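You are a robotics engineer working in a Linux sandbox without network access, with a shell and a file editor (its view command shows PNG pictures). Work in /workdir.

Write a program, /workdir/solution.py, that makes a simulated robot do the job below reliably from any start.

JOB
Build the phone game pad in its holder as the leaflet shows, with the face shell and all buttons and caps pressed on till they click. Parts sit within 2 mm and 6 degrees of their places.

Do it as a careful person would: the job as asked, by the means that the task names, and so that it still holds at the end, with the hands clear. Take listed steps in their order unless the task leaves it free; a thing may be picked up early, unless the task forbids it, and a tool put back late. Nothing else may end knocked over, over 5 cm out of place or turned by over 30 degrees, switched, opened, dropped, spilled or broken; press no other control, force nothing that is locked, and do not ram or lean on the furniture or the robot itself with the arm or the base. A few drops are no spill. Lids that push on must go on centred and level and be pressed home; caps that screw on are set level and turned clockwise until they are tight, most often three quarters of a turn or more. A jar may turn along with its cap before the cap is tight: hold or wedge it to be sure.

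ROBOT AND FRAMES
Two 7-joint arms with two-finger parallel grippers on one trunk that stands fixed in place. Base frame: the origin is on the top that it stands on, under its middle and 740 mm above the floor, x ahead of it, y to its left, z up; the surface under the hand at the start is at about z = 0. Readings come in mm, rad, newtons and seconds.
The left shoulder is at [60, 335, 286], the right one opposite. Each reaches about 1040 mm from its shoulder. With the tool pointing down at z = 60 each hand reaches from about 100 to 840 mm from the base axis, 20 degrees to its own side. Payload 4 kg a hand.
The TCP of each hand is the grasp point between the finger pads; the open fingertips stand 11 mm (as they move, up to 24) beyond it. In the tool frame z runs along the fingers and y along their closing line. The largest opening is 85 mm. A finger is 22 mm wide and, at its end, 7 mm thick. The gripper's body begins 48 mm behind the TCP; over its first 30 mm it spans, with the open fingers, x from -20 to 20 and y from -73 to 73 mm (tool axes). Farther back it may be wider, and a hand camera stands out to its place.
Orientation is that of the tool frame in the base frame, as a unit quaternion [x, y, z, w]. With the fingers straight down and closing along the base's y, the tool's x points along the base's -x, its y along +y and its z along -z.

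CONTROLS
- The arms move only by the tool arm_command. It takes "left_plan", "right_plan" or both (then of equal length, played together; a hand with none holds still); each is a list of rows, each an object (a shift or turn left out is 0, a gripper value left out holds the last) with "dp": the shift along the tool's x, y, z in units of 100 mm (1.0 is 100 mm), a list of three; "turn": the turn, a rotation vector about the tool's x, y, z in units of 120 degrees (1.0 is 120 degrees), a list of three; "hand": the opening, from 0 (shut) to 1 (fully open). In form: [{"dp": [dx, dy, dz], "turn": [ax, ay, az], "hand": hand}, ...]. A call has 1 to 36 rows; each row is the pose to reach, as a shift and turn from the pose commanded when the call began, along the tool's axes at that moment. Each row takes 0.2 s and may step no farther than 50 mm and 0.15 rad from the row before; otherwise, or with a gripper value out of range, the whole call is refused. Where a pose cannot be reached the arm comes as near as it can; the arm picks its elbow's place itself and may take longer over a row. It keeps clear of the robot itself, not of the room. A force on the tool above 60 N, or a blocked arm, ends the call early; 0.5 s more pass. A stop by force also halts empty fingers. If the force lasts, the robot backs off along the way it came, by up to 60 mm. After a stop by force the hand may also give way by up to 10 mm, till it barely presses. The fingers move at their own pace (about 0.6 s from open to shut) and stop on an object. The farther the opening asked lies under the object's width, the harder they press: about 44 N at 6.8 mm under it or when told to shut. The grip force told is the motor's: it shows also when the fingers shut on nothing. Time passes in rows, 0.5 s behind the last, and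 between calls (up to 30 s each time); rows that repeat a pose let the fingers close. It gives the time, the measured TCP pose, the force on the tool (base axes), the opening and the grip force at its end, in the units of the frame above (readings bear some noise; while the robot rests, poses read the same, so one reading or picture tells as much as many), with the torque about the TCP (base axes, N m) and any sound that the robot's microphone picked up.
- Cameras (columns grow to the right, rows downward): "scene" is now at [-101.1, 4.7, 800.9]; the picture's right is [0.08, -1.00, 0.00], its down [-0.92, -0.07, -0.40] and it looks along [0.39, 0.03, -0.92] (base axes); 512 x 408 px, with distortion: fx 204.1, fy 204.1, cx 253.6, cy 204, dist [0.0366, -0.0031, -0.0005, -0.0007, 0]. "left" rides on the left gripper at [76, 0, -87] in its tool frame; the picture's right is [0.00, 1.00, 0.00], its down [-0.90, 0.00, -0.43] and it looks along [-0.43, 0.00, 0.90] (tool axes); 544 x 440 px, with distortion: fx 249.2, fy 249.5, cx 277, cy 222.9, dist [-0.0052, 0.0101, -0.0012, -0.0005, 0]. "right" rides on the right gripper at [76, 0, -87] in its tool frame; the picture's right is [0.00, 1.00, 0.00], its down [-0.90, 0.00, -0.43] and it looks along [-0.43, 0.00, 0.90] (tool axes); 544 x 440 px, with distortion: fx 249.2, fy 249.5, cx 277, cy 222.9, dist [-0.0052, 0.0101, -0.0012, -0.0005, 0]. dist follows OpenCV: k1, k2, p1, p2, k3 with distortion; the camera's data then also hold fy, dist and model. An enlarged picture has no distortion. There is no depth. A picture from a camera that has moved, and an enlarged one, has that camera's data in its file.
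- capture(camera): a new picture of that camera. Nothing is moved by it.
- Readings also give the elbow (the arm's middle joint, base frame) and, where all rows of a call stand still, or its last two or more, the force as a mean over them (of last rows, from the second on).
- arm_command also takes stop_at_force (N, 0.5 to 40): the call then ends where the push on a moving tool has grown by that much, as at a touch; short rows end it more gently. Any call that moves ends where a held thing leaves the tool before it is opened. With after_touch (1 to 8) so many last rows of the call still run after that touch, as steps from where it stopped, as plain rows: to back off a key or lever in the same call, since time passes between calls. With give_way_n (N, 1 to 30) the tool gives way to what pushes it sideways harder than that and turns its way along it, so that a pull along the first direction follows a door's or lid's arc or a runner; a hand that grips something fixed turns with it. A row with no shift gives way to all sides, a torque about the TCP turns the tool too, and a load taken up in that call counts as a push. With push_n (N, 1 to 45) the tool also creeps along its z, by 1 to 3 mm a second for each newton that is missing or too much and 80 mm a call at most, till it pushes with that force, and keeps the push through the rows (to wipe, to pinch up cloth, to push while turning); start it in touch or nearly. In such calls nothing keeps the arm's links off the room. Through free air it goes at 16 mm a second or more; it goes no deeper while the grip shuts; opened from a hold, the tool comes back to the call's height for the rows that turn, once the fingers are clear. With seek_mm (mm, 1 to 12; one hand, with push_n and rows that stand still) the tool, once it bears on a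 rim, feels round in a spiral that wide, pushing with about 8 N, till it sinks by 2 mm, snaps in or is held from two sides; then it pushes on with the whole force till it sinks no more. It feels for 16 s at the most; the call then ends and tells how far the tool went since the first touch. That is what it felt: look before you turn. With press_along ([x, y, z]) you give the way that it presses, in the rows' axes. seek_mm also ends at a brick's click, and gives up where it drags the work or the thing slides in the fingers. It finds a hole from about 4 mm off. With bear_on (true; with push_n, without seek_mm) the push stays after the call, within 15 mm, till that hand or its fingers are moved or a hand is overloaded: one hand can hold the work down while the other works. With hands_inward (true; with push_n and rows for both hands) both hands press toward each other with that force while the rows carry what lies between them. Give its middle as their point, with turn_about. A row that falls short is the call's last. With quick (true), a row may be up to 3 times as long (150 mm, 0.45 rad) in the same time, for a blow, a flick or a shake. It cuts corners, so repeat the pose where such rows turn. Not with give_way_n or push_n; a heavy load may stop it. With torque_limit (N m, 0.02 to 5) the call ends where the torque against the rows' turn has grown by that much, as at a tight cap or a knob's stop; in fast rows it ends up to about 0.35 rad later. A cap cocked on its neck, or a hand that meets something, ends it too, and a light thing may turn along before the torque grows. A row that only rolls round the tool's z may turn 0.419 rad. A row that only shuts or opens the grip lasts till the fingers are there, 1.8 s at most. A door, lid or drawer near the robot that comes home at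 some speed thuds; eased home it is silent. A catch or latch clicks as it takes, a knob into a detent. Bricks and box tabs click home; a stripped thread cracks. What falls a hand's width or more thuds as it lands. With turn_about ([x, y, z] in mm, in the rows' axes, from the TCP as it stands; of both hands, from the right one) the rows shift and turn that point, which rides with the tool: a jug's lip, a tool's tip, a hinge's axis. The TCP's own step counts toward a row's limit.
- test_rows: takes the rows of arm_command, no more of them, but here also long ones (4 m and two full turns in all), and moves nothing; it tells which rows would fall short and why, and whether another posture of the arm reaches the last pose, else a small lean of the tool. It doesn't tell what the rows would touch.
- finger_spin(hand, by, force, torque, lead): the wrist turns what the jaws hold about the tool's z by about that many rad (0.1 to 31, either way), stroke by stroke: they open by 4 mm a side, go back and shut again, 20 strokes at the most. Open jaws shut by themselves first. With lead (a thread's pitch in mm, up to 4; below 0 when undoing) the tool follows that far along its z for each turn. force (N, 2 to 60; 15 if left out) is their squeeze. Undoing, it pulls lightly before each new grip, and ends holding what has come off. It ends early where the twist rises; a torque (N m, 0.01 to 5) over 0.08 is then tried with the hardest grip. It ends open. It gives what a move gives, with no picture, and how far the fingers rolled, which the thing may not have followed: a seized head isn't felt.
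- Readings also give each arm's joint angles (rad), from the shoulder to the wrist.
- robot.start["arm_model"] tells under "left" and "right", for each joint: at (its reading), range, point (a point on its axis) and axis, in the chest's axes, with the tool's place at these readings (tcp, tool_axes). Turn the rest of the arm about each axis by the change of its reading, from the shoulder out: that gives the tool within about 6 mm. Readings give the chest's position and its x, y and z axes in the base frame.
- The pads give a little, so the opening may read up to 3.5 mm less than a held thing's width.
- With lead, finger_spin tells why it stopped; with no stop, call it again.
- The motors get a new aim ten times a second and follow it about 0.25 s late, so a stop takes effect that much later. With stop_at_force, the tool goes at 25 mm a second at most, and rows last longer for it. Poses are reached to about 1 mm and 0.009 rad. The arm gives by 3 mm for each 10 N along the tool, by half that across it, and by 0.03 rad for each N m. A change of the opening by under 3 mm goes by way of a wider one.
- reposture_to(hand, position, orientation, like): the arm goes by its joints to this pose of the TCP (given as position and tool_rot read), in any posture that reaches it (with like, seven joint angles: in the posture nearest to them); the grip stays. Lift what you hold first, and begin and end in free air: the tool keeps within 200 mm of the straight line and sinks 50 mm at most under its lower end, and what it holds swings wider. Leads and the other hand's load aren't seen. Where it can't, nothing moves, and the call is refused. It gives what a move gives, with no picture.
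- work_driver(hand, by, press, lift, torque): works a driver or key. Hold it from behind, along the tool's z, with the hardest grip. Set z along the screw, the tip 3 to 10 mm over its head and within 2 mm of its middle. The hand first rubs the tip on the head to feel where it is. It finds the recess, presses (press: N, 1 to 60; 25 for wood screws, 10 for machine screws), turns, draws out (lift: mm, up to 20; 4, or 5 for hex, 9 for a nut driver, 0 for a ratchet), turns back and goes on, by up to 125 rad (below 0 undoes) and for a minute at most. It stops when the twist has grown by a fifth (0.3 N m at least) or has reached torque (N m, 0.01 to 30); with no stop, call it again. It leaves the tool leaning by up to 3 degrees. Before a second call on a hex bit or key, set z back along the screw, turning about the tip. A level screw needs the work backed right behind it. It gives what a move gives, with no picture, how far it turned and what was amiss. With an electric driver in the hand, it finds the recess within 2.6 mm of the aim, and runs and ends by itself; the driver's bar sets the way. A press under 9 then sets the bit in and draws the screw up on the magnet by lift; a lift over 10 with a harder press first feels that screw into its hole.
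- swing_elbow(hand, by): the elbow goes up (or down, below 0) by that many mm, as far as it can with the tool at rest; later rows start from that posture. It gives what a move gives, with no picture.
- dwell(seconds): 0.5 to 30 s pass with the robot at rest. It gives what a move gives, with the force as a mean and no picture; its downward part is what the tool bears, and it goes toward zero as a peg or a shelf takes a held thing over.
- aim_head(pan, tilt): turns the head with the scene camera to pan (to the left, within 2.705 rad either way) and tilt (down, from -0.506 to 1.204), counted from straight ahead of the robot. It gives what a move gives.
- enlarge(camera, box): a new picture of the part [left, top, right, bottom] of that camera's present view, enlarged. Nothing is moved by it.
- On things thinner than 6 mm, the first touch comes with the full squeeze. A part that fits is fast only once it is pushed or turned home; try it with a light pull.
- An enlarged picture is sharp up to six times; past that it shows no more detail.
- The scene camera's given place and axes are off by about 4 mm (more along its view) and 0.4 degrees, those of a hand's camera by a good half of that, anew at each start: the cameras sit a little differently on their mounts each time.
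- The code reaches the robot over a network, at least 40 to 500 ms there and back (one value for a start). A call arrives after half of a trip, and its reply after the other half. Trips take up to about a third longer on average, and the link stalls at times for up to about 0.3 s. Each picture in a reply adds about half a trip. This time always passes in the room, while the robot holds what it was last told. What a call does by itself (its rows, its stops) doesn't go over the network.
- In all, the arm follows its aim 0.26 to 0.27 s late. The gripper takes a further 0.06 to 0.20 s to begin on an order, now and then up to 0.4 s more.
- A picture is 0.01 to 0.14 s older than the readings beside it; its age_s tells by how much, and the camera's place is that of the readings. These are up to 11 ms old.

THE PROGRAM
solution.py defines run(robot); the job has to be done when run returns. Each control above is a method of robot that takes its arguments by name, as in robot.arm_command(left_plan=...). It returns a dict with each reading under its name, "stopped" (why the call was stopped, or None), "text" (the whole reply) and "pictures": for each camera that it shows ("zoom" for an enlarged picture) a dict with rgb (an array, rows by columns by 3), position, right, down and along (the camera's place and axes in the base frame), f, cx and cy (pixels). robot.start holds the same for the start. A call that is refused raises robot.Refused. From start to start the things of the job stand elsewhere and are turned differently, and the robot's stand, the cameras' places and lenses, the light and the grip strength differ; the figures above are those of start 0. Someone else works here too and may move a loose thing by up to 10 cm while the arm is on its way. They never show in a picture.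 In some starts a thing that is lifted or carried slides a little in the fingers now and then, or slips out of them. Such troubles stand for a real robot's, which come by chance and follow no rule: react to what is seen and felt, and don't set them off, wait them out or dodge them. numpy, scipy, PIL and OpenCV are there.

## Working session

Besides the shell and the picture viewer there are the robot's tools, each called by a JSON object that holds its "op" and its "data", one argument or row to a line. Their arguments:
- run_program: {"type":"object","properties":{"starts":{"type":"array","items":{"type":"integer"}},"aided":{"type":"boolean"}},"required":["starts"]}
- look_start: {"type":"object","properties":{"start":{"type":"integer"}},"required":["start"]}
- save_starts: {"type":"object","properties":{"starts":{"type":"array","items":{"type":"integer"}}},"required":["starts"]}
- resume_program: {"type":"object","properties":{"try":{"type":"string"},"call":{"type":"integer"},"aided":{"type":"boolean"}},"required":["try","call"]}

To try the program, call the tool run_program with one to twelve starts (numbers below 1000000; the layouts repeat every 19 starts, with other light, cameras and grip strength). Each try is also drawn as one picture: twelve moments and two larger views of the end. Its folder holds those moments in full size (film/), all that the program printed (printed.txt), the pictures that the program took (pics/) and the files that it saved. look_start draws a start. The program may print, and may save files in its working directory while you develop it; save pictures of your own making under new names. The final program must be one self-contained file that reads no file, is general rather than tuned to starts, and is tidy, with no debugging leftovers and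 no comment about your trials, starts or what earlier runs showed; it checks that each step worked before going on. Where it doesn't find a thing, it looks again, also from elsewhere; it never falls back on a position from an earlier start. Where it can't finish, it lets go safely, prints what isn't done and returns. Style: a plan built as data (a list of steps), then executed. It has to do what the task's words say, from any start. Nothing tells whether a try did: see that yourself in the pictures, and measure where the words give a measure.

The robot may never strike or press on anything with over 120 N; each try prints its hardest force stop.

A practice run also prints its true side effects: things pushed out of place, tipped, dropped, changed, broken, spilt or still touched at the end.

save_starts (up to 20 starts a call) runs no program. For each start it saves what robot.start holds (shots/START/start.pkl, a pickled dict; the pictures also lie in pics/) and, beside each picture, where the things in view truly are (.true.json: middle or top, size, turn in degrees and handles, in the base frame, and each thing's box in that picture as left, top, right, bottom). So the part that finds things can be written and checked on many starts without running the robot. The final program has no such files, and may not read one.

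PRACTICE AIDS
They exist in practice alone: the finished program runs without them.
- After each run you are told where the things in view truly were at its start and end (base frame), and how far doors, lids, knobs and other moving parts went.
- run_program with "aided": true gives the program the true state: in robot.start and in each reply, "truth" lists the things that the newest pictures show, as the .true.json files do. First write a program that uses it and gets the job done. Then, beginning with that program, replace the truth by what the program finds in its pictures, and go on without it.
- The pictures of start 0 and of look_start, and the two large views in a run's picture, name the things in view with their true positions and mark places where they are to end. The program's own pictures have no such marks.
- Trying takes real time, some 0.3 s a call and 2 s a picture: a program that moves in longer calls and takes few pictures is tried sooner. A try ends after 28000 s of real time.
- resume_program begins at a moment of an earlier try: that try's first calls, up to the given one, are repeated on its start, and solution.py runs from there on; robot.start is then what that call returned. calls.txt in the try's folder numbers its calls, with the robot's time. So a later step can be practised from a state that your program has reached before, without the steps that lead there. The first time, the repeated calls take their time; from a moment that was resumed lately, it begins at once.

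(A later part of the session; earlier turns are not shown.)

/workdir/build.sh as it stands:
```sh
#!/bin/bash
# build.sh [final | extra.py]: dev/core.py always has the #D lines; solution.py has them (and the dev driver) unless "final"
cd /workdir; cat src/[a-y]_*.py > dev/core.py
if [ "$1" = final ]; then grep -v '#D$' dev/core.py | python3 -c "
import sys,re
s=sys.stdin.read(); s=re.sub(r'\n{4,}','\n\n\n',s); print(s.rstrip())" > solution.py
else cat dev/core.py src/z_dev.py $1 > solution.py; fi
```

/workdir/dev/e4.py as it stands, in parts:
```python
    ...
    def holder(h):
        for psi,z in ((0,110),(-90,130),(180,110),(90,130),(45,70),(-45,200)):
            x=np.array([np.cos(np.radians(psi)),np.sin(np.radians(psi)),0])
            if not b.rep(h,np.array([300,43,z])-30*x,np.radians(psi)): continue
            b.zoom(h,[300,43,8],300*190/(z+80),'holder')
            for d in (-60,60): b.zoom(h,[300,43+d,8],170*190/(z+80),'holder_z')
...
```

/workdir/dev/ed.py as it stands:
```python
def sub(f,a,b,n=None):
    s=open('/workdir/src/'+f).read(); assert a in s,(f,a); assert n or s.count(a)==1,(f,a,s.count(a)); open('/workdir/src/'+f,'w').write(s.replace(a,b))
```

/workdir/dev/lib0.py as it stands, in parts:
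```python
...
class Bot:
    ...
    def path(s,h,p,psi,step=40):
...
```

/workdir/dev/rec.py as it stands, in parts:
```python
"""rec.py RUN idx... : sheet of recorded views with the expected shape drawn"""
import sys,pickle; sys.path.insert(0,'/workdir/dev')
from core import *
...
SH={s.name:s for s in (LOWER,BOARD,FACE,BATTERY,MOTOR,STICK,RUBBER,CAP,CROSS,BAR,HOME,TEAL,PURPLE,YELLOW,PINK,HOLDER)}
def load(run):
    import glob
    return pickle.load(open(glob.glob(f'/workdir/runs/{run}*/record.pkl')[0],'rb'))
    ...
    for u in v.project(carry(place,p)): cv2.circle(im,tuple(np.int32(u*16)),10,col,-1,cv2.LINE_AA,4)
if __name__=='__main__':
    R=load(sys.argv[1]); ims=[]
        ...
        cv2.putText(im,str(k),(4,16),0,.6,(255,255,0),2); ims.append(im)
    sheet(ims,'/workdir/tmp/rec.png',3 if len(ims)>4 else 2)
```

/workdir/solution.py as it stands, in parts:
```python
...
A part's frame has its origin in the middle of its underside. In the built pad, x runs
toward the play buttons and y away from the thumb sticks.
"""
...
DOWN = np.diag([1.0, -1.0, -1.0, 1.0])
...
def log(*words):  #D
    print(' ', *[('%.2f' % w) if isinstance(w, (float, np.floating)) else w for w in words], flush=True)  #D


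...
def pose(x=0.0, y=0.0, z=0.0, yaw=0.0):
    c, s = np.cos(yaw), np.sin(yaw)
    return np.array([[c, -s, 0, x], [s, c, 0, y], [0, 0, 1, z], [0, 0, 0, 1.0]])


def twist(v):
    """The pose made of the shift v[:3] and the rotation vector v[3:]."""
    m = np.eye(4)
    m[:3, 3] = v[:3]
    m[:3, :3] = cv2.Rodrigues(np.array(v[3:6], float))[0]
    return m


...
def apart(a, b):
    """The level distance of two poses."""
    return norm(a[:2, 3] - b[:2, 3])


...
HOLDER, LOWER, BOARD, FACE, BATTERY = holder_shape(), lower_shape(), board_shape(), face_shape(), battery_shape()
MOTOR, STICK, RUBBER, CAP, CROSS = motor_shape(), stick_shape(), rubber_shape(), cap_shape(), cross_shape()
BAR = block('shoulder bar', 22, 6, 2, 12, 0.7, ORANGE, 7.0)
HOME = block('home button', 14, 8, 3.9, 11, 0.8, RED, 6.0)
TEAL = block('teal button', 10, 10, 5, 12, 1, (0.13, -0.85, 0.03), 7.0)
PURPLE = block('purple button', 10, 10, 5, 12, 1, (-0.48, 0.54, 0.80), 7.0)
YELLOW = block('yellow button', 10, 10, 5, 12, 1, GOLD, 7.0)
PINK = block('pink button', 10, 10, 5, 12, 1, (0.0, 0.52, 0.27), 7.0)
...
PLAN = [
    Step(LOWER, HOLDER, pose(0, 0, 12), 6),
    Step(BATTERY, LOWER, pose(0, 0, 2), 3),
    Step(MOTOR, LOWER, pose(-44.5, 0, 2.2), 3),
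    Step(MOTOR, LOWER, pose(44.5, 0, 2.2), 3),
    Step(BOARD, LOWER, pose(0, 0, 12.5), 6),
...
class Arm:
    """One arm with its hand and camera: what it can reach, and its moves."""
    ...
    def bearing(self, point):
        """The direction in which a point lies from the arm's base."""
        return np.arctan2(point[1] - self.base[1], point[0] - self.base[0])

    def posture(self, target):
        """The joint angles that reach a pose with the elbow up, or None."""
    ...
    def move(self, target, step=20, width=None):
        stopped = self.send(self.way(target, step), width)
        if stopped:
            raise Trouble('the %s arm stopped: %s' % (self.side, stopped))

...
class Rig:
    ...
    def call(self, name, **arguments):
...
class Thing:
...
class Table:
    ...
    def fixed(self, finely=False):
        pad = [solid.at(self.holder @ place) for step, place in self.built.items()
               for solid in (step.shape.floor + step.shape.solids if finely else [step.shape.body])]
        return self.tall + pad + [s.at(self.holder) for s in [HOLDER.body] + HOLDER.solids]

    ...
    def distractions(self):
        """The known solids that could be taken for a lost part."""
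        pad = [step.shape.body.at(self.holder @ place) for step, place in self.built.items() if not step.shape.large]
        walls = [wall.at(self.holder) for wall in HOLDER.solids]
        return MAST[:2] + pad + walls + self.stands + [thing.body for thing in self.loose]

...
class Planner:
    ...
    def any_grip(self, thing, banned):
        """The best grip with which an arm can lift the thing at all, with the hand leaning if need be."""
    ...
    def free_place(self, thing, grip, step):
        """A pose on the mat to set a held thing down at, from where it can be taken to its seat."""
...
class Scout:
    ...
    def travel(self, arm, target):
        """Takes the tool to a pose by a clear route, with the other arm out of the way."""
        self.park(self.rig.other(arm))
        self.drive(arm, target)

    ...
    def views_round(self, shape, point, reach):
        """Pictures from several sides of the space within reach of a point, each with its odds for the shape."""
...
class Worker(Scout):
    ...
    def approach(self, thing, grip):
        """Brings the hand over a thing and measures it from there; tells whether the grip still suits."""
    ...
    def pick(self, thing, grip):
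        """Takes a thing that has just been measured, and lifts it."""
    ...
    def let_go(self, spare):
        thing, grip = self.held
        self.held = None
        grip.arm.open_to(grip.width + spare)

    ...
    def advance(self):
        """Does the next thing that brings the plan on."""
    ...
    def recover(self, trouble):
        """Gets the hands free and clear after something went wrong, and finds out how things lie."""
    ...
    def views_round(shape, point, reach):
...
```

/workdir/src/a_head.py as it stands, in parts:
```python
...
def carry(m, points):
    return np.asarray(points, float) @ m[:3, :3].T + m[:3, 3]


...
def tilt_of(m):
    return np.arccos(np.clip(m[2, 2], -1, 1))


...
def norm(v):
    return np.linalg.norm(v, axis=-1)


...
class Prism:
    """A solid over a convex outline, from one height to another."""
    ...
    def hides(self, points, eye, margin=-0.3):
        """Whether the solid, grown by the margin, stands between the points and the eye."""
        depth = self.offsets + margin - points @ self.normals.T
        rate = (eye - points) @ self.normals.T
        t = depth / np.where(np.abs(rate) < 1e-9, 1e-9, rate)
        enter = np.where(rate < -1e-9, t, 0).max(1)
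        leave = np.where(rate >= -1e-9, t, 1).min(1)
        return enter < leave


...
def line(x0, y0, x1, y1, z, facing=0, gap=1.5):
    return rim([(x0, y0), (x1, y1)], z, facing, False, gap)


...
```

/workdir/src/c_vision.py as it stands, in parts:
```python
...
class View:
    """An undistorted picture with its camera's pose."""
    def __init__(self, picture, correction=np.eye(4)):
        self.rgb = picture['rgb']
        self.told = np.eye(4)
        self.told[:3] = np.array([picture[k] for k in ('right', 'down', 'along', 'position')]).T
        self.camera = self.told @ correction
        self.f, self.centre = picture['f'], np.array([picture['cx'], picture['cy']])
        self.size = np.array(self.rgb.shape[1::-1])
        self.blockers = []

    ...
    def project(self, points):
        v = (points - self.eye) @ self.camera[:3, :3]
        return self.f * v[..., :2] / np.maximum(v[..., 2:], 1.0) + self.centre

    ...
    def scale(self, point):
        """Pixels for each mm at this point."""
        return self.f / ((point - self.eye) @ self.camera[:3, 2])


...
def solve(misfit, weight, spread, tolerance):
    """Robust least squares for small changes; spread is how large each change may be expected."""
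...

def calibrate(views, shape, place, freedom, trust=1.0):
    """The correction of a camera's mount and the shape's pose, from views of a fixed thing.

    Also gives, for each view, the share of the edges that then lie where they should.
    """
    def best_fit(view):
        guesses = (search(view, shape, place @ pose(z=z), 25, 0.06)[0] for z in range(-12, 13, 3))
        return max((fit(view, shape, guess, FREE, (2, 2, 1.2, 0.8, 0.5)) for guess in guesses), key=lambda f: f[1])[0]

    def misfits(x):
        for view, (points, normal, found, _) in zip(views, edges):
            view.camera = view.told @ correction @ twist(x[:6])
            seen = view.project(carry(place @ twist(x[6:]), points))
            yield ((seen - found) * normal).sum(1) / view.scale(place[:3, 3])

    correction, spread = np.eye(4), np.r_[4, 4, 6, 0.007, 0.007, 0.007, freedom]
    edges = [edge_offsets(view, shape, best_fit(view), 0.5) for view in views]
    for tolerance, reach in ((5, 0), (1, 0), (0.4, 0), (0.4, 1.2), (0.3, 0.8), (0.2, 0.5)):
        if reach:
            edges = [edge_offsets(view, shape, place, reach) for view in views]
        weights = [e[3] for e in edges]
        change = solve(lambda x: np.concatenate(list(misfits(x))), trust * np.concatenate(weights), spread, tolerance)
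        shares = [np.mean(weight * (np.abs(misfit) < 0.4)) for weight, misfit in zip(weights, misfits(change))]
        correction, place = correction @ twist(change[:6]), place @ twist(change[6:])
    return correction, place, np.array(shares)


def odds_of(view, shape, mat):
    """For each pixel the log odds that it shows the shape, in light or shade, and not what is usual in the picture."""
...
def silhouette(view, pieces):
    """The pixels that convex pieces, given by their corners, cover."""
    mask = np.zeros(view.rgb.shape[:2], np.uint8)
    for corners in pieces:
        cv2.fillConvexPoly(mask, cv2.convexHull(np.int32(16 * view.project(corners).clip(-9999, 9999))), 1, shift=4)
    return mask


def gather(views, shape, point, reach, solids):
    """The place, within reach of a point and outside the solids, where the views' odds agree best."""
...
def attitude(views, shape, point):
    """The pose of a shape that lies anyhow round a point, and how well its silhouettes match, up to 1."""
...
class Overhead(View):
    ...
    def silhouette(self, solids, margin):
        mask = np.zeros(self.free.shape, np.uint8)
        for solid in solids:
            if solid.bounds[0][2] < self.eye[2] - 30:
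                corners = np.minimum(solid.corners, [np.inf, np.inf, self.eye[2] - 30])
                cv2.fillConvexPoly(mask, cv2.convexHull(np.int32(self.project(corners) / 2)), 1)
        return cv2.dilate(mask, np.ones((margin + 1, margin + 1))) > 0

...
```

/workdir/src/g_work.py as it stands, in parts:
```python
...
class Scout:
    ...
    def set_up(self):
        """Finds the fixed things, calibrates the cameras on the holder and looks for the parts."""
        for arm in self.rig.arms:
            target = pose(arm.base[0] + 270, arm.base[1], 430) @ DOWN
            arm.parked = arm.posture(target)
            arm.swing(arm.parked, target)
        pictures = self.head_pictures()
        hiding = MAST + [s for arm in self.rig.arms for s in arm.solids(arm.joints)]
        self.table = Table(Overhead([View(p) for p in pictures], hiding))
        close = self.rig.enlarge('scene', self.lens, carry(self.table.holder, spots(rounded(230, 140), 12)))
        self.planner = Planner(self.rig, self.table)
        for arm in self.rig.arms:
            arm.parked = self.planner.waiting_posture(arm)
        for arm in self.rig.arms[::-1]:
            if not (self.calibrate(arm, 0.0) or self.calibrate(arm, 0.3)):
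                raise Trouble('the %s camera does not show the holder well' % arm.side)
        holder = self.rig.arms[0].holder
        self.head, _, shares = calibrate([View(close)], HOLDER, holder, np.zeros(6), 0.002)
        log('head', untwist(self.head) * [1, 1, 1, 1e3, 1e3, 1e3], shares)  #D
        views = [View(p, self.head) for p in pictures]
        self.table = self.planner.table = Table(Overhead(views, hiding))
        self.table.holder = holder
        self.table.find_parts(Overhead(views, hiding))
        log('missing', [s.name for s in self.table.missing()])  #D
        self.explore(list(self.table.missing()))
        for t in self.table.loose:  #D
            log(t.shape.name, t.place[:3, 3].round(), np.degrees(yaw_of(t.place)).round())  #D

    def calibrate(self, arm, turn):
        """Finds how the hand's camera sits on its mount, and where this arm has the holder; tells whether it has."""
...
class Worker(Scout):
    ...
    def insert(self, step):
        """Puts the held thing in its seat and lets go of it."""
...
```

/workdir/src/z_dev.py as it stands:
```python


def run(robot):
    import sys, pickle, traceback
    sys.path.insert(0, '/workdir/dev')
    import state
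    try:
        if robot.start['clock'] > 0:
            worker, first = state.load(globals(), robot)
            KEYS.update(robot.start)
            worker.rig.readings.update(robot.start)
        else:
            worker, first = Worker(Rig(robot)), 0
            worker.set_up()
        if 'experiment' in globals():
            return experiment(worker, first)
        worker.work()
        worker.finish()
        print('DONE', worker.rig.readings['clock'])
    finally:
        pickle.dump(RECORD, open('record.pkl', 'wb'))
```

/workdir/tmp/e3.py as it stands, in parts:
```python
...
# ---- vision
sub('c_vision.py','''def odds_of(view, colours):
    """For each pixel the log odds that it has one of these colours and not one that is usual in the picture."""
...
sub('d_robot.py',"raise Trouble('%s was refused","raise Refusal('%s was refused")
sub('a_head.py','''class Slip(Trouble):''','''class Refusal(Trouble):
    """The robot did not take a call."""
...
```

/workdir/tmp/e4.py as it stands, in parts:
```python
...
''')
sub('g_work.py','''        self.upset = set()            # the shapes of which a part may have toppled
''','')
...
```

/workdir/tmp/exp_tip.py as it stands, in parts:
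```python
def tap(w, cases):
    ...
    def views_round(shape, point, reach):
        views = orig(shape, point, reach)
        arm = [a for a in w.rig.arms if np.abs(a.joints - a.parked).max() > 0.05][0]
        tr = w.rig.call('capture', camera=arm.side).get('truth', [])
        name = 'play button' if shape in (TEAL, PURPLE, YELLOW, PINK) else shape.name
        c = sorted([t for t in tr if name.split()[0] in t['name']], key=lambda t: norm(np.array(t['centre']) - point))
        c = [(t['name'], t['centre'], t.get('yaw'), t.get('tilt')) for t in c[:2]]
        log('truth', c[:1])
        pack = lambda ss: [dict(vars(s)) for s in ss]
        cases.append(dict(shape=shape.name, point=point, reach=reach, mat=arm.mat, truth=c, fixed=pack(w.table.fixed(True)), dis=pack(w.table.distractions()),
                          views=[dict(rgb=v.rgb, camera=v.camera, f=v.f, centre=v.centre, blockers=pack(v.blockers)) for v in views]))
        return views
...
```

```bash
cd /workdir; python3 - <<'E'
import sys; sys.path.insert(0,'dev')
from ed import sub
sub('a_head.py',"t, 0).max(1)","t, 0).max(-1)")
sub('a_head.py',"t, 1).min(1)","t, 1).min(-1)")
sub('c_vision.py',"""        change = solve(lambda x: np.concatenate(list(misfits(x))), trust * np.concatenate(weights), spread, tolerance)
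""","""        trusted = min(1, (tolerance / doubt) ** 2) * np.concatenate(weights)
        change = solve(lambda x: np.concatenate(list(misfits(x))), trusted, spread, tolerance)
""")
sub('c_vision.py',"def calibrate(views, shape, place, freedom, trust=1.0):","def calibrate(views, shape, place, freedom, doubt=0.1):")
sub('g_work.py',"np.zeros(6), 0.002)","np.zeros(6), 4.5)")
E
./build.sh tmp/exp_tip.py
cat > dev/t_case.py <<'E'
"""t_case.py RUN [idx..] : offline examine of saved cases; sheet in tmp/rec.png"""
import sys,pickle,glob,time; sys.path.insert(0,'/workdir/dev')
from rec import *
def unpack(ds):
    out=[]
    for d in ds:
        p=Prism.__new__(Prism); vars(p).update(d); out.append(p)
    return out
def cases(run):
    out=[]
    for f in sorted(glob.glob(f'/workdir/runs/{run}*/cases.pkl')):
        for k,c in enumerate(pickle.load(open(f,'rb'))): c['id']=f.split('/')[-2][:3]+'_'+f.split('/')[-2][9:]+':%d'%k; out.append(c)
    return out
def views_of(c):
    shape=SH[c['shape']]; vs=[]
    for d in c['views']:
        cam=d['camera']; v=View({'rgb':d['rgb'],'right':cam[:3,0],'down':cam[:3,1],'along':cam[:3,2],'position':cam[:3,3],'f':d['f'],'cx':d['centre'][0],'cy':d['centre'][1]})
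        v.blockers=unpack(d['blockers'])
        known=silhouette(v,[s.corners for s in v.blockers[:4]+unpack(c['dis'])])
        v.odds=np.minimum(odds_of(v,shape,c['mat']),2-2*np.float32(known)); vs.append(v)
    return vs
def pic(v,shape,place,odds=False,crop=True):
    im=(255*(v.rgb/255.)**0.8).astype(np.uint8)
    if odds: im=np.repeat(np.uint8((v.odds+2)*63)[...,None],3,2)
    if place is not None:
        m=silhouette(v,[carry(place,p) for p in shape.pieces]); cs,_=cv2.findContours(m,cv2.RETR_EXTERNAL,cv2.CHAIN_APPROX_NONE)
        im=im.copy(); cv2.drawContours(im,cs,-1,(255,0,0),1)
        a,b=v.project(carry(place,[[0,0,shape.height],[0,0,shape.height+4]])); cv2.line(im,tuple(np.int32(a)),tuple(np.int32(b)),(0,255,255),1)
        if crop:
            c=v.project(carry(place,shape.middle)); r=int(v.scale(place[:3,3])*(norm(shape.points-shape.middle).max()+3))
            im=cv2.resize(cv2.getRectSubPix(im,(2*r,2*r),tuple(map(float,c))),(260,260))
    return im
def work(c):
    shape=SH[c['shape']]; t=time.time(); vs=views_of(c)
    p,s=gather(vs,shape,c['point'],c['reach'],unpack(c['fixed'])); t1=time.time()
    place,m=attitude(vs,shape,p) if c['reach']<shape.radius+15 else (None,0)
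    tr=c['truth'][0][1:] if c['truth'] else None
    print(c['id'],shape.name[:8],len(vs),'gather',p.round(),'%.2f'%s,*(() if place is None else ('mid',carry(place,shape.middle).round(1),'tilt %.0f'%np.degrees(tilt_of(place)),'low %.1f'%carry(place,shape.points)[:,2].min(),'m %.2f'%m)),'truth',tr,'t %.0f %.0f'%(t1-t,time.time()-t1),flush=True)
    return [pic(v,shape,place,o) for o in (0,1) for v in (vs+vs)[:3]]
if __name__=='__main__':
    C=cases(sys.argv[1]); idx=[int(a) for a in sys.argv[2:]] or range(len(C))
    from multiprocessing import Pool
    ims=sum(Pool(2).map(work,[C[i] for i in idx],1),[])
    ims=[cv2.resize(i,(260,260)) for i in ims]
    cv2.imwrite('/workdir/tmp/rec.png',np.vstack([np.hstack(ims[i:i+6]) for i in range(0,min(len(ims),36),6)])[...,::-1])
E
OMP_NUM_THREADS=1 python3 dev/t_case.py 016 2>&1 | cut -c1-200 | tail -30
```

```text
016_20:0 home but 3 gather [380.  94.   1.] 0.01 mid [377.3  95.8   5. ] tilt 98 low -2.5 m -0.01 truth ([379.0, 95.0, 6.0], 150.0, 0) t 0 7
016_20:1 stick mo 3 gather [268. 172.   9.] 0.07 mid [266.  174.    6.4] tilt 80 low -4.6 m -0.06 truth ([266.0, 171.0, 8.0], 33.0, 0) t 1 8
016_20:2 yellow b 3 gather [ 345. -179.    1.] 0.06 mid [ 343.7 -179.1    6. ] tilt 179 low -0.1 m 0.24 truth ([189.0, -189.0, 6.0], -180.0, 0) t 0 6
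016_21:0 rumble m 3 gather [272. 447.   7.] 0.15 mid [271.6 450.8   4.8] tilt 2 low -0.4 m 0.25 truth ([272.0, 451.0, 5.0], -26.0, 0) t 0 11
016_21:1 pink but 3 gather [ 488. -266.    1.] 0.04 mid [ 489.7 -262.5    7. ] tilt 1 low 1.0 m -0.08 truth None t 0 6
016_22:0 purple b 3 gather [ 400. -145.    1.] 0.04 mid [ 400.4 -143.1    6. ] tilt 180 low -0.0 m 0.04 truth None t 0 6
016_21:2 directio 3 gather [210.  99.   5.] 0.06 mid [204.6  98.7   7.8] tilt 6 low -0.1 m 0.22 truth ([205.0, 98.0, 7.0], -20.0, 0) t 1 10
016_22:1 shoulder 3 gather [ 326. -207.    1.] 0.00 mid [ 325.7 -240.3   21.9] tilt 180 low 15.9 m 0.00 truth ([408.0, -204.0, 6.0], 95.0, 0) t 0 6
016_22:2 thumb ca 3 gather [ 176. -236.   15.] 0.18 mid [ 176.4 -237.     8.2] tilt 3 low 0.5 m 0.41 truth ([176.0, -237.0, 7.0], 156.0, 0) t 0 7
016_23:0 home but 3 gather [ 454. -103.    9.] 0.02 mid [ 458.9 -100.4    5.9] tilt 91 low -1.2 m -0.12 truth ([459.0, -100.0, 6.0], -119.0, 0) t 0 7
016_23:2 shoulder 3 gather [ 451. -357.   11.] 0.01 mid [ 451.4 -359.5    0.6] tilt 105 low -11.4 m -0.36 truth ([453.0, -363.0, 6.0], 130.0, 0) t 0 5
016_23:1 battery 3 gather [ 424. -209.    9.] 0.01 mid [ 426.4 -202.4   -6.5] tilt 82 low -28.7 m -0.23 truth ([424.0, -206.0, 4.0], 157.0, 0) t 1 8
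016_24:0 teal but 3 gather [496.  88.   1.] 0.07 mid [496.8  89.9   6.7] tilt 0 low 0.7 m 0.36 truth ([298.0, -258.0, 6.0], -137.0, 0) t 0 5
016_24:1 thumb ca 3 gather [ 346. -123.   11.] 0.03 mid [ 342.8 -119.3    8.2] tilt 11 low -0.1 m 0.05 truth ([344.0, -119.0, 7.0], -15.0, 0) t 0 7
016_25:0 shoulder 3 gather [ 451. -149.    3.] 0.02 mid [ 456.4 -150.4    3. ] tilt 100 low -8.8 m -0.25 truth ([460.0, -150.0, 6.0], 179.0, 0) t 0 6
016_24:2 rumble m 3 gather [409. 355.   7.] 0.17 mid [409.6 358.7   4.6] tilt 1 low -0.5 m 0.23 truth ([410.0, 359.0, 5.0], 0.0, 0) t 1 10
016_25:2 stick mo 3 gather [202. 269.   5.] 0.09 mid [205.1 268.    1.2] tilt 86 low -7.6 m 0.08 truth ([205.0, 267.0, 8.0], 81.0, 0) t 0 5
016_25:1 directio 3 gather [ 368. -462.   13.] 0.00 mid [ 382.6 -464.7   13.1] tilt 100 low -0.8 m -0.14 truth ([379.0, -464.0, 7.0], -8.0, 0) t 0 7
```

View /workdir/tmp/rec.png

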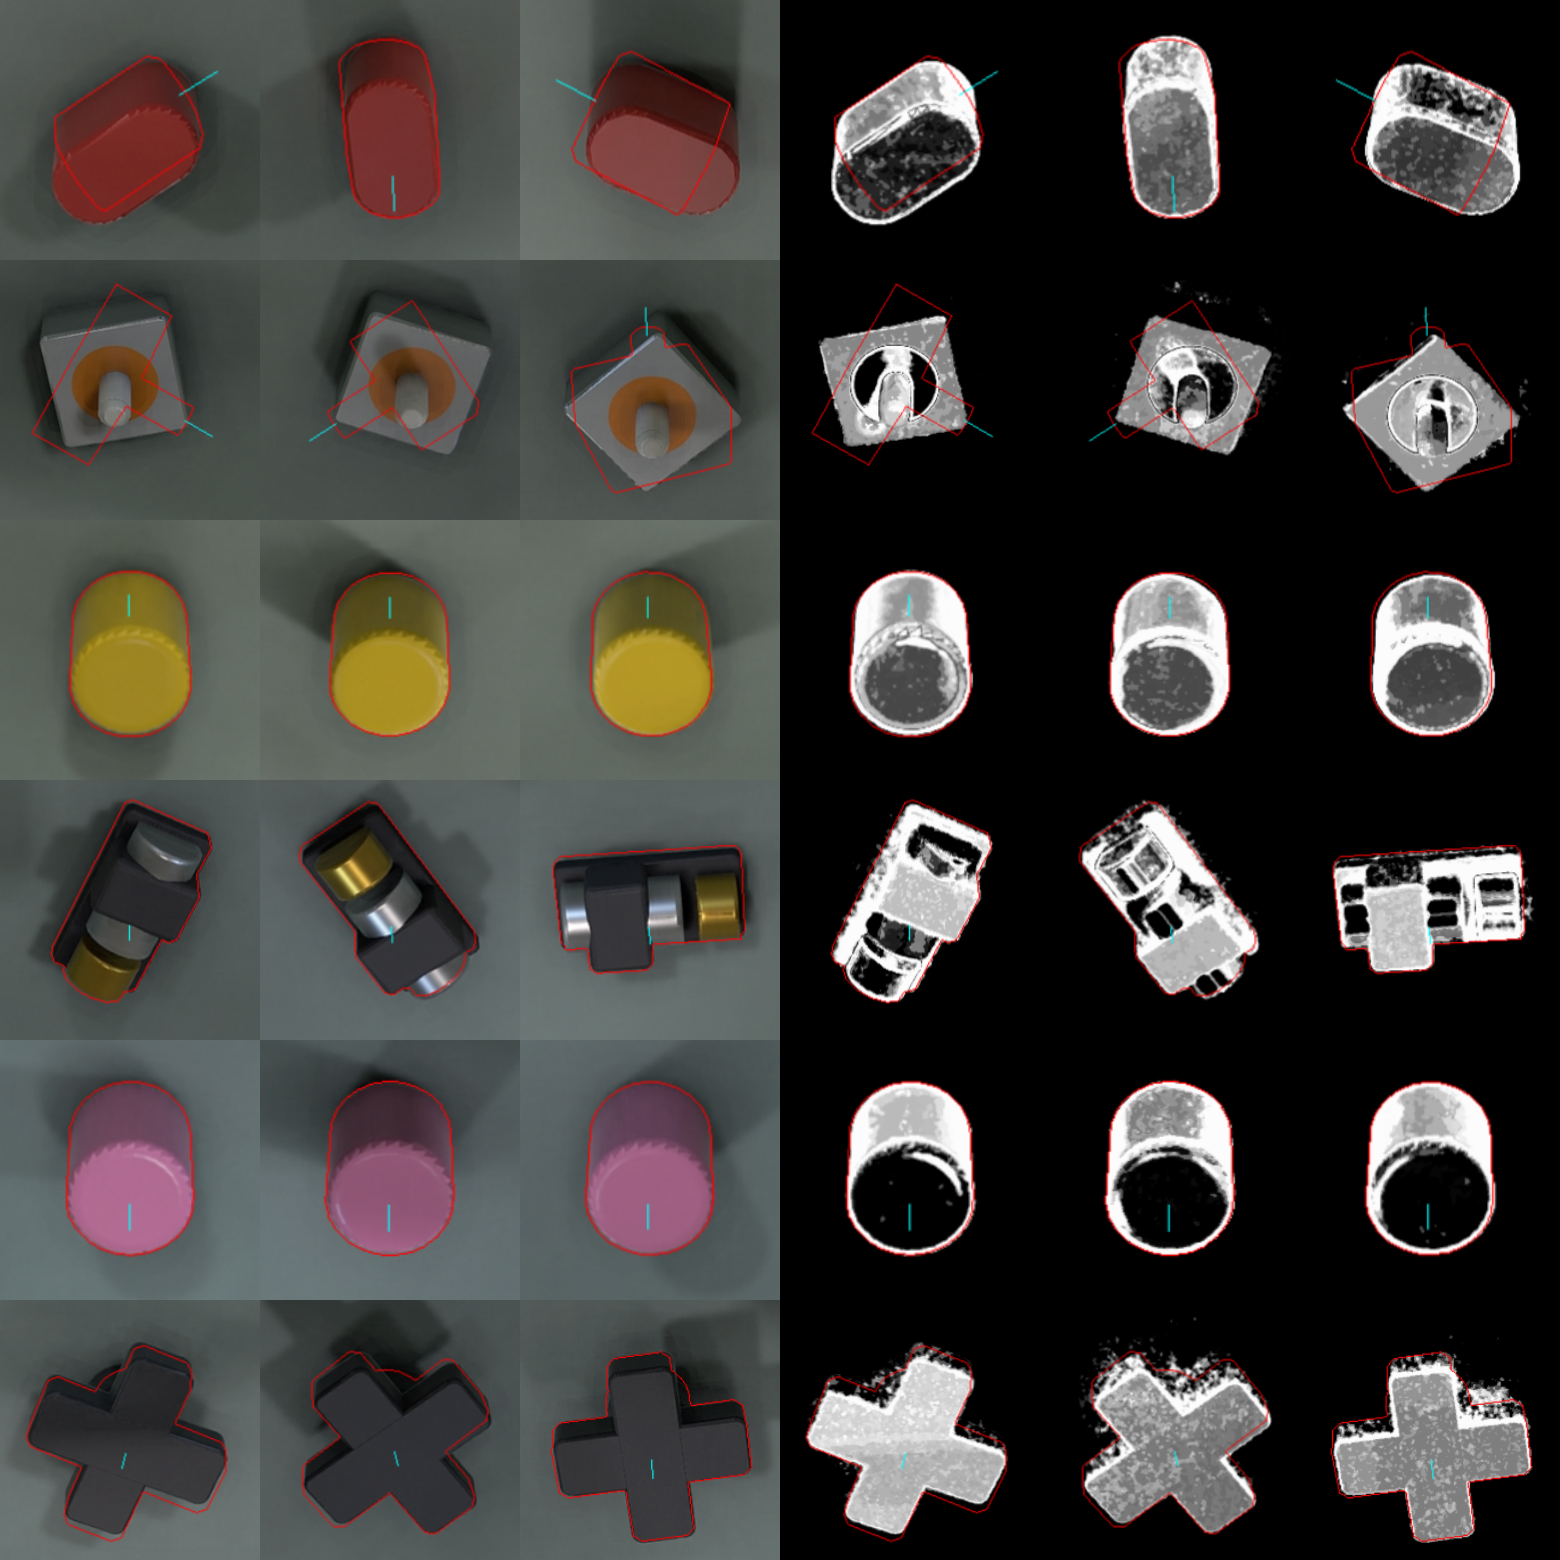

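```bash
cd /workdir; cat > tmp/exp_drop.py <<'E'


def experiment(w, first):
    import pickle, traceback, os
    cases, table, rig = [], w.table, w.rig
    n = int(os.getcwd().split('start')[-1])
    rng = np.random.default_rng(n)
    pack = lambda ss: [dict(vars(s)) for s in ss]
    def shoot(shape, point, reach, tag):
        truths = {}
        olook = Arm.look
        def look(arm, pts):
            v = olook(arm, pts)
            for t in rig.readings.get('truth', []): truths[(t['name'], tuple(t['centre']))] = t
            return v
        Arm.look = look
        views = w.views_round(shape, point, reach)
        Arm.look = olook
        arm = [a for a in rig.arms if np.abs(a.joints - a.parked).max() > 0.05][0]
        for t in rig.call('capture', camera=arm.side).get('truth', []): truths[(t['name'], tuple(t['centre']))] = t
        name = 'play button' if shape in (TEAL, PURPLE, YELLOW, PINK) else shape.name
        known = [carry(t.place, t.shape.middle) for t in table.loose] + [carry(table.holder @ p, s.shape.middle) for s, p in table.built.items()]
        c = sorted([t for t in truths.values() if name in t['name'] and min(norm(np.array(known) - t['centre'])) > 6], key=lambda t: norm(np.array(t['centre']) - point))
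        c = [(t['name'], t['centre'], t.get('yaw'), t.get('tilt')) for t in c[:2]]
        log('truth', tag, reach, c[:1])
        cases.append(dict(shape=shape.name, point=point, reach=reach, mat=arm.mat, truth=c, tag=tag, holder=table.holder, built=[(PLAN.index(s), p) for s, p in table.built.items()], fixed=pack(table.fixed(True)), dis=pack(table.distractions()),
                          views=[dict(rgb=v.rgb, camera=v.camera, f=v.f, centre=v.centre, blockers=pack(v.blockers)) for v in views]))
        return c[0] if c else None
    stage, over, rest = [(1, (MOTOR, BATTERY), (STICK, STICK, MOTOR, RUBBER, CROSS, CAP, BAR, HOME, TEAL)),
                         (5, (STICK, RUBBER), (STICK, CROSS, CAP, BAR, HOME, PINK, YELLOW)),
                         (10, (TEAL, BAR, CAP), (CROSS, HOME, PURPLE)),
                         (10, (CROSS, HOME, YELLOW), (CAP, BAR, PINK)),
                         (0, (STICK, CAP), (STICK, MOTOR, MOTOR, BATTERY, RUBBER, CROSS, BAR, BAR, HOME, PURPLE, YELLOW)),
                         (2, (MOTOR, BOARD), (STICK, STICK, MOTOR, RUBBER, CROSS, CAP, TEAL, FACE))][n % 6]
    trouble = None
    for _ in range(40):
        if len(table.built) >= stage: break
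        try:
            if trouble: w.recover(trouble); trouble = None
            w.advance()
        except Trouble as e:
            trouble = e; print('TROUBLE', e)
    done = []
    for k, shape in enumerate(rest + over):
        try:
            print('=====', shape.name)
            step = next(s for s in PLAN if s.shape is shape)
            for _ in range(3):
                thing = min((t for t in table.loose if t.shape is shape and t not in done), key=lambda t: apart(t.place, table.holder))
                grip = w.planner.any_grip(thing, [])
                if w.approach(thing, grip): break
            w.pick(thing, grip)
            grip = w.held[1]
            if k < len(rest):
                tool = w.planner.free_place(thing, grip, step) @ grip.hold
                tool = pose(z=rng.uniform(70, 110)) @ tool
            else:
                tool = pose(*carry(table.holder, [rng.uniform(-60, 60), rng.uniform(-25, 25), 0])[:2], 115, grip.arm.bearing(table.holder[:, 3]) + rng.uniform(-1, 1)) @ DOWN
            a = rng.uniform(0, 6.28)
            for amount in (0.1 if shape.large else 0.45, 0.2, 0):
                tilted = tool @ twist([0, 0, 0, amount * np.cos(a), amount * np.sin(a), 0])
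                if grip.arm.posture(tilted) is not None: break
            w.travel(grip.arm, tilted)
            w.let_go(20)
            point = tool[:3, 3] * [1, 1, 0] + [0, 0, 10 if k < len(rest) else 25]
            t = shoot(shape, point, 110, 'mat' if k < len(rest) else 'pad')
            if t:
                if not shape.large:
                    shoot(shape, np.array(t[1]) + rng.normal(0, 1.5, 3), shape.radius + 14, 'mat' if k < len(rest) else 'pad')
                thing = Thing(shape, pose(*t[1], np.radians(t[2] or 0)) @ pose(*-shape.middle))
                table.loose.append(thing); done.append(thing)
        except Exception as e:
            print('ERR', repr(e), traceback.format_exc()[-400:])
            if w.held:
                w.let_go(10)
            for arm in w.rig.arms:
                if arm.tool[2, 3] < 95:
                    arm.move(pose(z=95 - arm.tool[2, 3]) @ arm.tool, 8)
    pickle.dump(cases, open('cases.pkl', 'wb'))
    print('.' * 3000)
E
./build.sh tmp/exp_drop.py; python3 -m py_compile solution.py; python3 -c "
import json,glob
print(json.load(open(glob.glob('/workdir/shots/0/pics/*scene.true.json')[0]))[:2] if isinstance(json.load(open(glob.glob('/workdir/shots/0/pics/*scene.true.json')[0])),list) else str(json.load(open(glob.glob('/workdir/shots/0/pics/*scene.true.json')[0])))[:600])"
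```

```text
{'time_s': 0.0, 'things': [{'name': 'lower shell', 'centre': [148.0, 112.0, 9.0], 'size': [140.0, 60.0, 18.0], 'yaw': -144.0, 'tilt': 0, 'foot_top_z': [0.0, 18.0], 'box': [218, 207, 244, 240]}, {'name': 'pad battery', 'centre': [462.0, 546.0, 4.0], 'size': [42.0, 28.0, 8.0], 'yaw': -172.0, 'tilt': 0, 'foot_top_z': [0.0, 9.0], 'box': [142, 146, 150, 155]}, {'name': 'circuit board', 'centre': [366.0, 258.0, 14.0], 'size': [135.0, 55.0, 7.0], 'yaw': -119.0, 'tilt': 0, 'foot_top_z': [11.0, 18.0], 'box': [190, 163, 219, 184]}, {'name': 'rumble motor', 'centre': [541.0, 331.0, 5.0], 'size': [12.0, 2
```

{"op": "run_program", "data": {
  "starts": [20,21,22,23,24,25],
  "aided": true
}}

```text
start 20: the program did not end by itself; ended at 23578 s after 6671 calls; force stops 0; side effects: none; picture: runs/017_start20/film.png
truly, at the start (base frame, mm): lower shell middle [54.0, 165.0, 9.0], turned -69.0 degrees; pad battery middle [421.0, 6.0, 4.0], turned 178.0 degrees; circuit board middle [383.0, 263.0, 14.0], turned -84.0 degrees; rumble motor middle [244.0, 357.0, 5.0], turned 61.0 degrees; stick module middle [178.0, 216.0, 8.0], turned -105.0 degrees; contact rubber middle [446.0, 446.0, 14.0], turned -122.0 degrees; rumble motor middle [173.0, 323.0, 5.0], turned 6.0 degrees; stick module middle [266.0, 171.0, 8.0], turned 33.0 degrees; contact rubber middle [413.0, 391.0, 14.0], turned -122.0 degrees; face shell middle [411.0, -335.0, 8.0], turned -152.0 degrees; shoulder bar middle [297.0, -329.0, 6.0], turned -99.0 degrees; thumb cap middle [261.0, -358.0, 7.0], turned -105.0 degrees; thumb cap middle [309.0, -169.0, 7.0], turned -64.0 degrees; direction cross middle [78.0, -127.0, 7.0], turned -34.0 degrees; home button middle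 [379.0, 95.0, 6.0], turned 150.0 degrees; play button middle [344.0, -179.0, 6.0], turned -23.0 degrees
truly, at the end (base frame, mm): lower shell middle [227.0, 64.0, 26.0], turned -87.0 degrees; pad battery middle [421.0, 6.0, 4.0], turned 178.0 degrees; circuit board middle [383.0, 263.0, 14.0], turned -84.0 degrees; rumble motor middle [244.0, 357.0, 5.0], turned 61.0 degrees; stick module middle [178.0, 216.0, 8.0], turned -105.0 degrees; contact rubber middle [446.0, 446.0, 14.0], turned -122.0 degrees; rumble motor middle [173.0, 323.0, 5.0], turned 6.0 degrees; stick module middle [266.0, 172.0, 8.0], turned 33.0 degrees; contact rubber middle [413.0, 391.0, 14.0], turned -122.0 degrees; face shell middle [411.0, -335.0, 8.0], turned -152.0 degrees; shoulder bar middle [219.0, 53.0, 24.0], turned -126.0 degrees; thumb cap middle [261.0, -358.0, 7.0], turned -105.0 degrees; shoulder bar middle [162.0, -395.0, 6.0], turned 158.0 degrees; thumb cap middle [325.0, 159.0, 9.0], turned -2.0 degrees; direction cross middle [244.0, -137.0, 7.0], turned -33.0 degrees; home button middle [467.0, 131.0, 6.0], turned 19.0 degrees
..................................................................................................................................................................................................................................................................................................................................................................................................................................................................................................................................................................................................................................................................................................................................................................................................................................................................................................................................................................................................................................................................................................................................................................................................................................................................................................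.................................................................................................................................................................................................................................................................................................................................................................................................................................................................................................................................................................................................................................................................................................................................................................................................................................................................................................................................................................................................................................................................................................................................................................................................................................................................................................

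start 21: the program ran to its end; ended at 22968 s after 7849 calls; force stops 0; side effects: none; picture: runs/017_start21/film.png
truly, at the start (base frame, mm): lower shell middle [316.0, 338.0, 9.0], turned 149.0 degrees; pad battery middle [416.0, 203.0, 4.0], turned -6.0 degrees; circuit board middle [447.0, 358.0, 14.0], turned -90.0 degrees; rumble motor middle [272.0, 451.0, 5.0], turned -26.0 degrees; stick module middle [181.0, 179.0, 8.0], turned -162.0 degrees; contact rubber middle [566.0, 500.0, 14.0], turned -106.0 degrees; contact rubber middle [548.0, 438.0, 14.0], turned -106.0 degrees; face shell middle [133.0, 35.0, 8.0], turned -92.0 degrees; shoulder bar middle [254.0, -378.0, 6.0], turned -61.0 degrees; thumb cap middle [527.0, -219.0, 7.0], turned 146.0 degrees; shoulder bar middle [321.0, -48.0, 6.0], turned 95.0 degrees; thumb cap middle [365.0, -77.0, 7.0], turned 161.0 degrees; direction cross middle [205.0, 98.0, 7.0], turned -20.0 degrees; home button middle [322.0, -9.0, 6.0], turned 30.0 degrees; play button middle [418.0, -318.0, 6.0], turned -139.0 degrees; play button middle [219.0, -252.0, 6.0], turned 76.0 degrees
truly, at the end (base frame, mm): lower shell middle [309.0, 76.0, 26.0], turned -103.0 degrees; pad battery middle [416.0, 203.0, 4.0], turned -6.0 degrees; circuit board middle [447.0, 358.0, 14.0], turned -90.0 degrees; stick module middle [181.0, 179.0, 8.0], turned -162.0 degrees; contact rubber middle [566.0, 500.0, 14.0], turned -106.0 degrees; rumble motor middle [144.0, 441.0, 5.0], turned -135.0 degrees; contact rubber middle [548.0, 438.0, 14.0], turned -106.0 degrees; face shell middle [133.0, 35.0, 8.0], turned -92.0 degrees; shoulder bar middle [254.0, -378.0, 6.0], turned -61.0 degrees; thumb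 cap middle [527.0, -219.0, 7.0], turned 146.0 degrees; shoulder bar middle [456.0, 110.0, 3.0], turned 135.0 degrees; thumb cap middle [399.0, -1.0, 7.0], turned -24.0 degrees; direction cross middle [228.0, 59.0, 8.0], turned -157.0 degrees; home button middle [322.0, -9.0, 6.0], turned 30.0 degrees; play button middle [418.0, -318.0, 6.0], turned -139.0 degrees; play button middle [316.0, 192.0, 17.0], turned 96.0 degrees
...................................................................................................................................................................................................................................................................................................................................................................................................................................................................................................................................................................................................................................................................................................................................................................................................................................................................................................................................................................................................................................................................................................................................................................................................................................................................................................................................................................................................................................................................................................................................................................................................................................................................................................................................................................................................................................................................................................................................................................................................................................................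................................................................................................................................................................................................................................................................................................................................................................................................................................................................................................................................................

start 22: the program ran to its end; ended at 1051 s after 458 calls; force stops 0; side effects: none; picture: runs/017_start22/film.png
truly, at the start (base frame, mm): lower shell middle [440.0, 19.0, 9.0], turned 36.0 degrees; pad battery middle [187.0, 16.0, 4.0], turned 143.0 degrees; circuit board middle [348.0, 180.0, 14.0], turned -113.0 degrees; rumble motor middle [319.0, 443.0, 5.0], turned 171.0 degrees; stick module middle [263.0, 291.0, 8.0], turned -65.0 degrees; contact rubber middle [561.0, 372.0, 14.0], turned -118.0 degrees; rumble motor middle [226.0, 310.0, 5.0], turned -7.0 degrees; stick module middle [105.0, 40.0, 8.0], turned 74.0 degrees; contact rubber middle [532.0, 315.0, 14.0], turned -118.0 degrees; face shell middle [582.0, -436.0, 8.0], turned -115.0 degrees; shoulder bar middle [408.0, -204.0, 6.0], turned 95.0 degrees; thumb cap middle [176.0, -237.0, 7.0], turned 156.0 degrees; shoulder bar middle [350.0, -182.0, 6.0], turned 94.0 degrees; thumb cap middle [393.0, -288.0, 7.0], turned 151.0 degrees; direction cross middle [348.0, -237.0, 7.0], turned -18.0 degrees; play button middle [400.0, -143.0, 6.0], turned 15.0 degrees
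truly, at the end (base frame, mm): lower shell middle [440.0, 19.0, 9.0], turned 36.0 degrees; pad battery middle [164.0, -89.0, 4.0], turned -167.0 degrees; circuit board middle [348.0, 180.0, 14.0], turned -113.0 degrees; rumble motor middle [456.0, 121.0, 5.0], turned -159.0 degrees; stick module middle [290.0, -26.0, 20.0], turned -15.0 degrees; contact rubber middle [561.0, 372.0, 14.0], turned -118.0 degrees; rumble motor middle [218.0, 155.0, 5.0], turned 125.0 degrees; stick module middle [284.0, 73.0, 20.0], turned 75.0 degrees; contact rubber middle [468.0, 227.0, 3.0], turned -35.0 degrees; face shell middle [582.0, -436.0, 8.0], turned -115.0 degrees; thumb cap middle [193.0, -56.0, 7.0], turned -120.0 degrees; shoulder bar middle [342.0, -135.0, 3.0], turned 69.0 degrees; thumb cap middle [393.0, -288.0, 7.0], turned 151.0 degrees; home button middle [275.0, -164.0, 4.0], turned 135.0 degrees; play button middle [264.0, -223.0, 6.0], turned 144.0 degrees; board rest middle [348.0, 180.0, 6.0], turned -23.0 degrees
............................................................................................................................................................................................................................................................................................................................................................................................................................................................................................................................................................................................................................................................................................................................................................................................................................................................................................................................................................................................................................................................................................................................................................................................................................................................................................................................................................................................................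.......................................................................................................................................................................................................................................................................................................................................................................................................................................................................................................................................................................................................................................................................................................................................................................................................................................................................................................................................................................................................................................................................................................................................................................................

start 23: the program ran to its end; ended at 906 s after 378 calls; force stops 0; side effects: none; picture: runs/017_start23/film.png
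truly, at the start (base frame, mm): lower shell middle [125.0, 160.0, 9.0], turned -142.0 degrees; pad battery middle [424.0, -206.0, 4.0], turned 157.0 degrees; circuit board middle [364.0, 57.0, 14.0], turned -58.0 degrees; rumble motor middle [363.0, 226.0, 5.0], turned -78.0 degrees; stick module middle [483.0, 78.0, 8.0], turned 129.0 degrees; contact rubber middle [509.0, 230.0, 14.0], turned -61.0 degrees; rumble motor middle [470.0, 305.0, 5.0], turned 152.0 degrees; stick module middle [411.0, -44.0, 8.0], turned 85.0 degrees; contact rubber middle [540.0, 174.0, 14.0], turned -61.0 degrees; face shell middle [264.0, -333.0, 8.0], turned 180.0 degrees; shoulder bar middle [453.0, -363.0, 6.0], turned 130.0 degrees; thumb cap middle [476.0, -433.0, 7.0], turned -102.0 degrees; direction cross middle [379.0, -156.0, 7.0], turned 179.0 degrees; home button middle [459.0, -100.0, 6.0], turned -119.0 degrees; play button middle [535.0, -554.0, 6.0], turned -15.0 degrees; board rest middle [364.0, 57.0, 6.0], turned 32.0 degrees
truly, at the end (base frame, mm): lower shell middle [302.0, -162.0, 21.0], turned -90.0 degrees; pad battery middle [302.0, -161.0, 18.0], turned -90.0 degrees; circuit board middle [366.0, -104.0, 13.0], turned -74.0 degrees; rumble motor middle [232.0, -13.0, 6.0], turned 163.0 degrees; stick module middle [276.0, 34.0, 8.0], turned 119.0 degrees; contact rubber middle [509.0, 230.0, 14.0], turned -61.0 degrees; rumble motor middle [249.0, -117.0, 18.0], turned -43.0 degrees; stick module middle [458.0, -32.0, 8.0], turned 76.0 degrees; contact rubber middle [468.0, 114.0, 3.0], turned -98.0 degrees; face shell middle [210.0, 129.0, 8.0], turned -172.0 degrees; thumb cap middle [192.0, -134.0, 7.0], turned -85.0 degrees; direction cross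 middle [410.0, -148.0, 8.0], turned 106.0 degrees; home button middle [459.0, -100.0, 6.0], turned -119.0 degrees; play button middle [319.0, -561.0, 6.0], turned -89.0 degrees; play button middle [194.0, -201.0, 6.0], turned -64.0 degrees; board rest middle [364.0, 57.0, 6.0], turned 32.0 degrees
....................................................................................................................................................................................................................................................................................................................................................................................................................................................................................................................................................................................................................................................................................................................................................................................................................................................................................................................................................................................................................................................................................................................................................................................................................................................................................................................................................................................................................................................................................................................................................................................................................................................................................................................................................................................................................................................................................................................................................................................................................................................................................................................................................................................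...............................................................................................................................................................................................................................................................................................................................................................................................................

start 24: the program ran to its end; ended at 1336 s after 516 calls; force stops 0; side effects: none; picture: runs/017_start24/film.png
truly, at the start (base frame, mm): lower shell middle [171.0, 93.0, 9.0], turned 59.0 degrees; pad battery middle [202.0, 393.0, 4.0], turned -176.0 degrees; circuit board middle [444.0, 211.0, 14.0], turned -83.0 degrees; rumble motor middle [420.0, 547.0, 5.0], turned -1.0 degrees; stick module middle [399.0, -71.0, 8.0], turned -9.0 degrees; contact rubber middle [584.0, 361.0, 14.0], turned -115.0 degrees; rumble motor middle [410.0, 359.0, 5.0], turned 0.0 degrees; stick module middle [314.0, 248.0, 8.0], turned 48.0 degrees; contact rubber middle [557.0, 303.0, 14.0], turned -115.0 degrees; face shell middle [243.0, -130.0, 8.0], turned -3.0 degrees; thumb cap middle [459.0, -17.0, 7.0], turned 115.0 degrees; thumb cap middle [344.0, -119.0, 7.0], turned -15.0 degrees; direction cross middle [444.0, -275.0, 7.0], turned 108.0 degrees; home button middle [430.0, -189.0, 6.0], turned -86.0 degrees; play button middle [298.0, -258.0, 6.0], turned -137.0 degrees; play button middle [413.0, -320.0, 6.0], turned 86.0 degrees
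truly, at the end (base frame, mm): lower shell middle [302.0, 38.0, 21.0], turned -90.0 degrees; pad battery middle [307.0, 20.0, 25.0], turned 169.0 degrees; circuit board middle [444.0, 211.0, 14.0], turned -83.0 degrees; rumble motor middle [273.0, -3.0, 28.0], turned -138.0 degrees; stick module middle [458.0, 33.0, 8.0], turned 1.0 degrees; contact rubber middle [584.0, 361.0, 14.0], turned -115.0 degrees; rumble motor middle [342.0, 231.0, 5.0], turned 78.0 degrees; stick module middle [268.0, 181.0, 8.0], turned 125.0 degrees; contact rubber middle [407.0, 223.0, 15.0], turned -68.0 degrees; face shell middle [243.0, -131.0, 8.0], turned -2.0 degrees; shoulder bar middle [102.0, -394.0, 6.0], turned 67.0 degrees; thumb cap middle [459.0, -17.0, 7.0], turned 115.0 degrees; shoulder bar middle [96.0, 109.0, 6.0], turned 142.0 degrees; thumb cap middle [438.0, -133.0, 9.0], turned -148.0 degrees; direction cross middle [468.0, -178.0, 7.0], turned -49.0 degrees; home button middle [470.0, -286.0, 4.0], turned -85.0 degrees
............................................................................................................................................................................................................................................................................................................................................................................................................................................................................................................................................................................................................................................................................................................................................................................................................................................................................................................................................................................................................................................................................................................................................................................................................................................................................................................................................................................................................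.......................................................................................................................................................................................................................................................................................................................................................................................................................................................................................................................................................................................................................................................................................................................................................................................................................................................................................................................................................................................................................................................................................................................................................................................

start 25: the program ran to its end; ended at 5147 s after 2054 calls; force stops 0; side effects: none; picture: runs/017_start25/film.png
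truly, at the start (base frame, mm): lower shell middle [237.0, 133.0, 9.0], turned -17.0 degrees; pad battery middle [323.0, 248.0, 4.0], turned 44.0 degrees; circuit board middle [426.0, 130.0, 14.0], turned -53.0 degrees; rumble motor middle [262.0, 291.0, 5.0], turned 144.0 degrees; stick module middle [255.0, 419.0, 8.0], turned -112.0 degrees; contact rubber middle [425.0, 349.0, 14.0], turned -106.0 degrees; rumble motor middle [505.0, 339.0, 5.0], turned -44.0 degrees; stick module middle [205.0, 267.0, 8.0], turned 81.0 degrees; contact rubber middle [408.0, 287.0, 14.0], turned -106.0 degrees; face shell middle [275.0, -265.0, 8.0], turned 31.0 degrees; shoulder bar middle [460.0, -150.0, 6.0], turned 179.0 degrees; thumb cap middle [520.0, -443.0, 7.0], turned 33.0 degrees; direction cross middle [379.0, -464.0, 7.0], turned -8.0 degrees; home button middle [511.0, -291.0, 6.0], turned 161.0 degrees; play button middle [470.0, -344.0, 6.0], turned -123.0 degrees; play button middle [236.0, -124.0, 6.0], turned 53.0 degrees
truly, at the end (base frame, mm): lower shell middle [302.0, -62.0, 21.0], turned -90.0 degrees; pad battery middle [302.0, -62.0, 18.0], turned -90.0 degrees; circuit board middle [421.0, 126.0, 14.0], turned -52.0 degrees; rumble motor middle [302.0, -18.0, 19.0], turned -90.0 degrees; stick module middle [281.0, -55.0, 31.0], turned -123.0 degrees; contact rubber middle [425.0, 349.0, 14.0], turned -106.0 degrees; rumble motor middle [303.0, -106.0, 19.0], turned -90.0 degrees; stick module middle [380.0, 111.0, 8.0], turned -6.0 degrees; contact rubber middle [303.0, -23.0, 26.0], turned 80.0 degrees; face shell middle [275.0, -265.0, 8.0], turned 31.0 degrees; shoulder bar middle [414.0, -12.0, 6.0], turned -19.0 degrees; thumb cap middle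 [522.0, -129.0, 9.0], turned -65.0 degrees; direction cross middle [509.0, -109.0, 8.0], turned -175.0 degrees; home button middle [439.0, -91.0, 4.0], turned 152.0 degrees; play button middle [188.0, -113.0, 6.0], turned 26.0 degrees; play button middle [422.0, -149.0, 6.0], turned -93.0 degrees
.....................................................................................................................................................................................................................................................................................................................................................................................................................................................................................................................................................................................................................................................................................................................................................................................................................................................................................................................................................................................................................................................................................................................................................................................................................................................................................................................................................................................................................................................................................................................................................................................................................................................................................................................................................................................................................................................................................................................................................................................................................................................................................................................................................................................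..............................................................................................................................................................................................................................................................................................................................................................................................................
```

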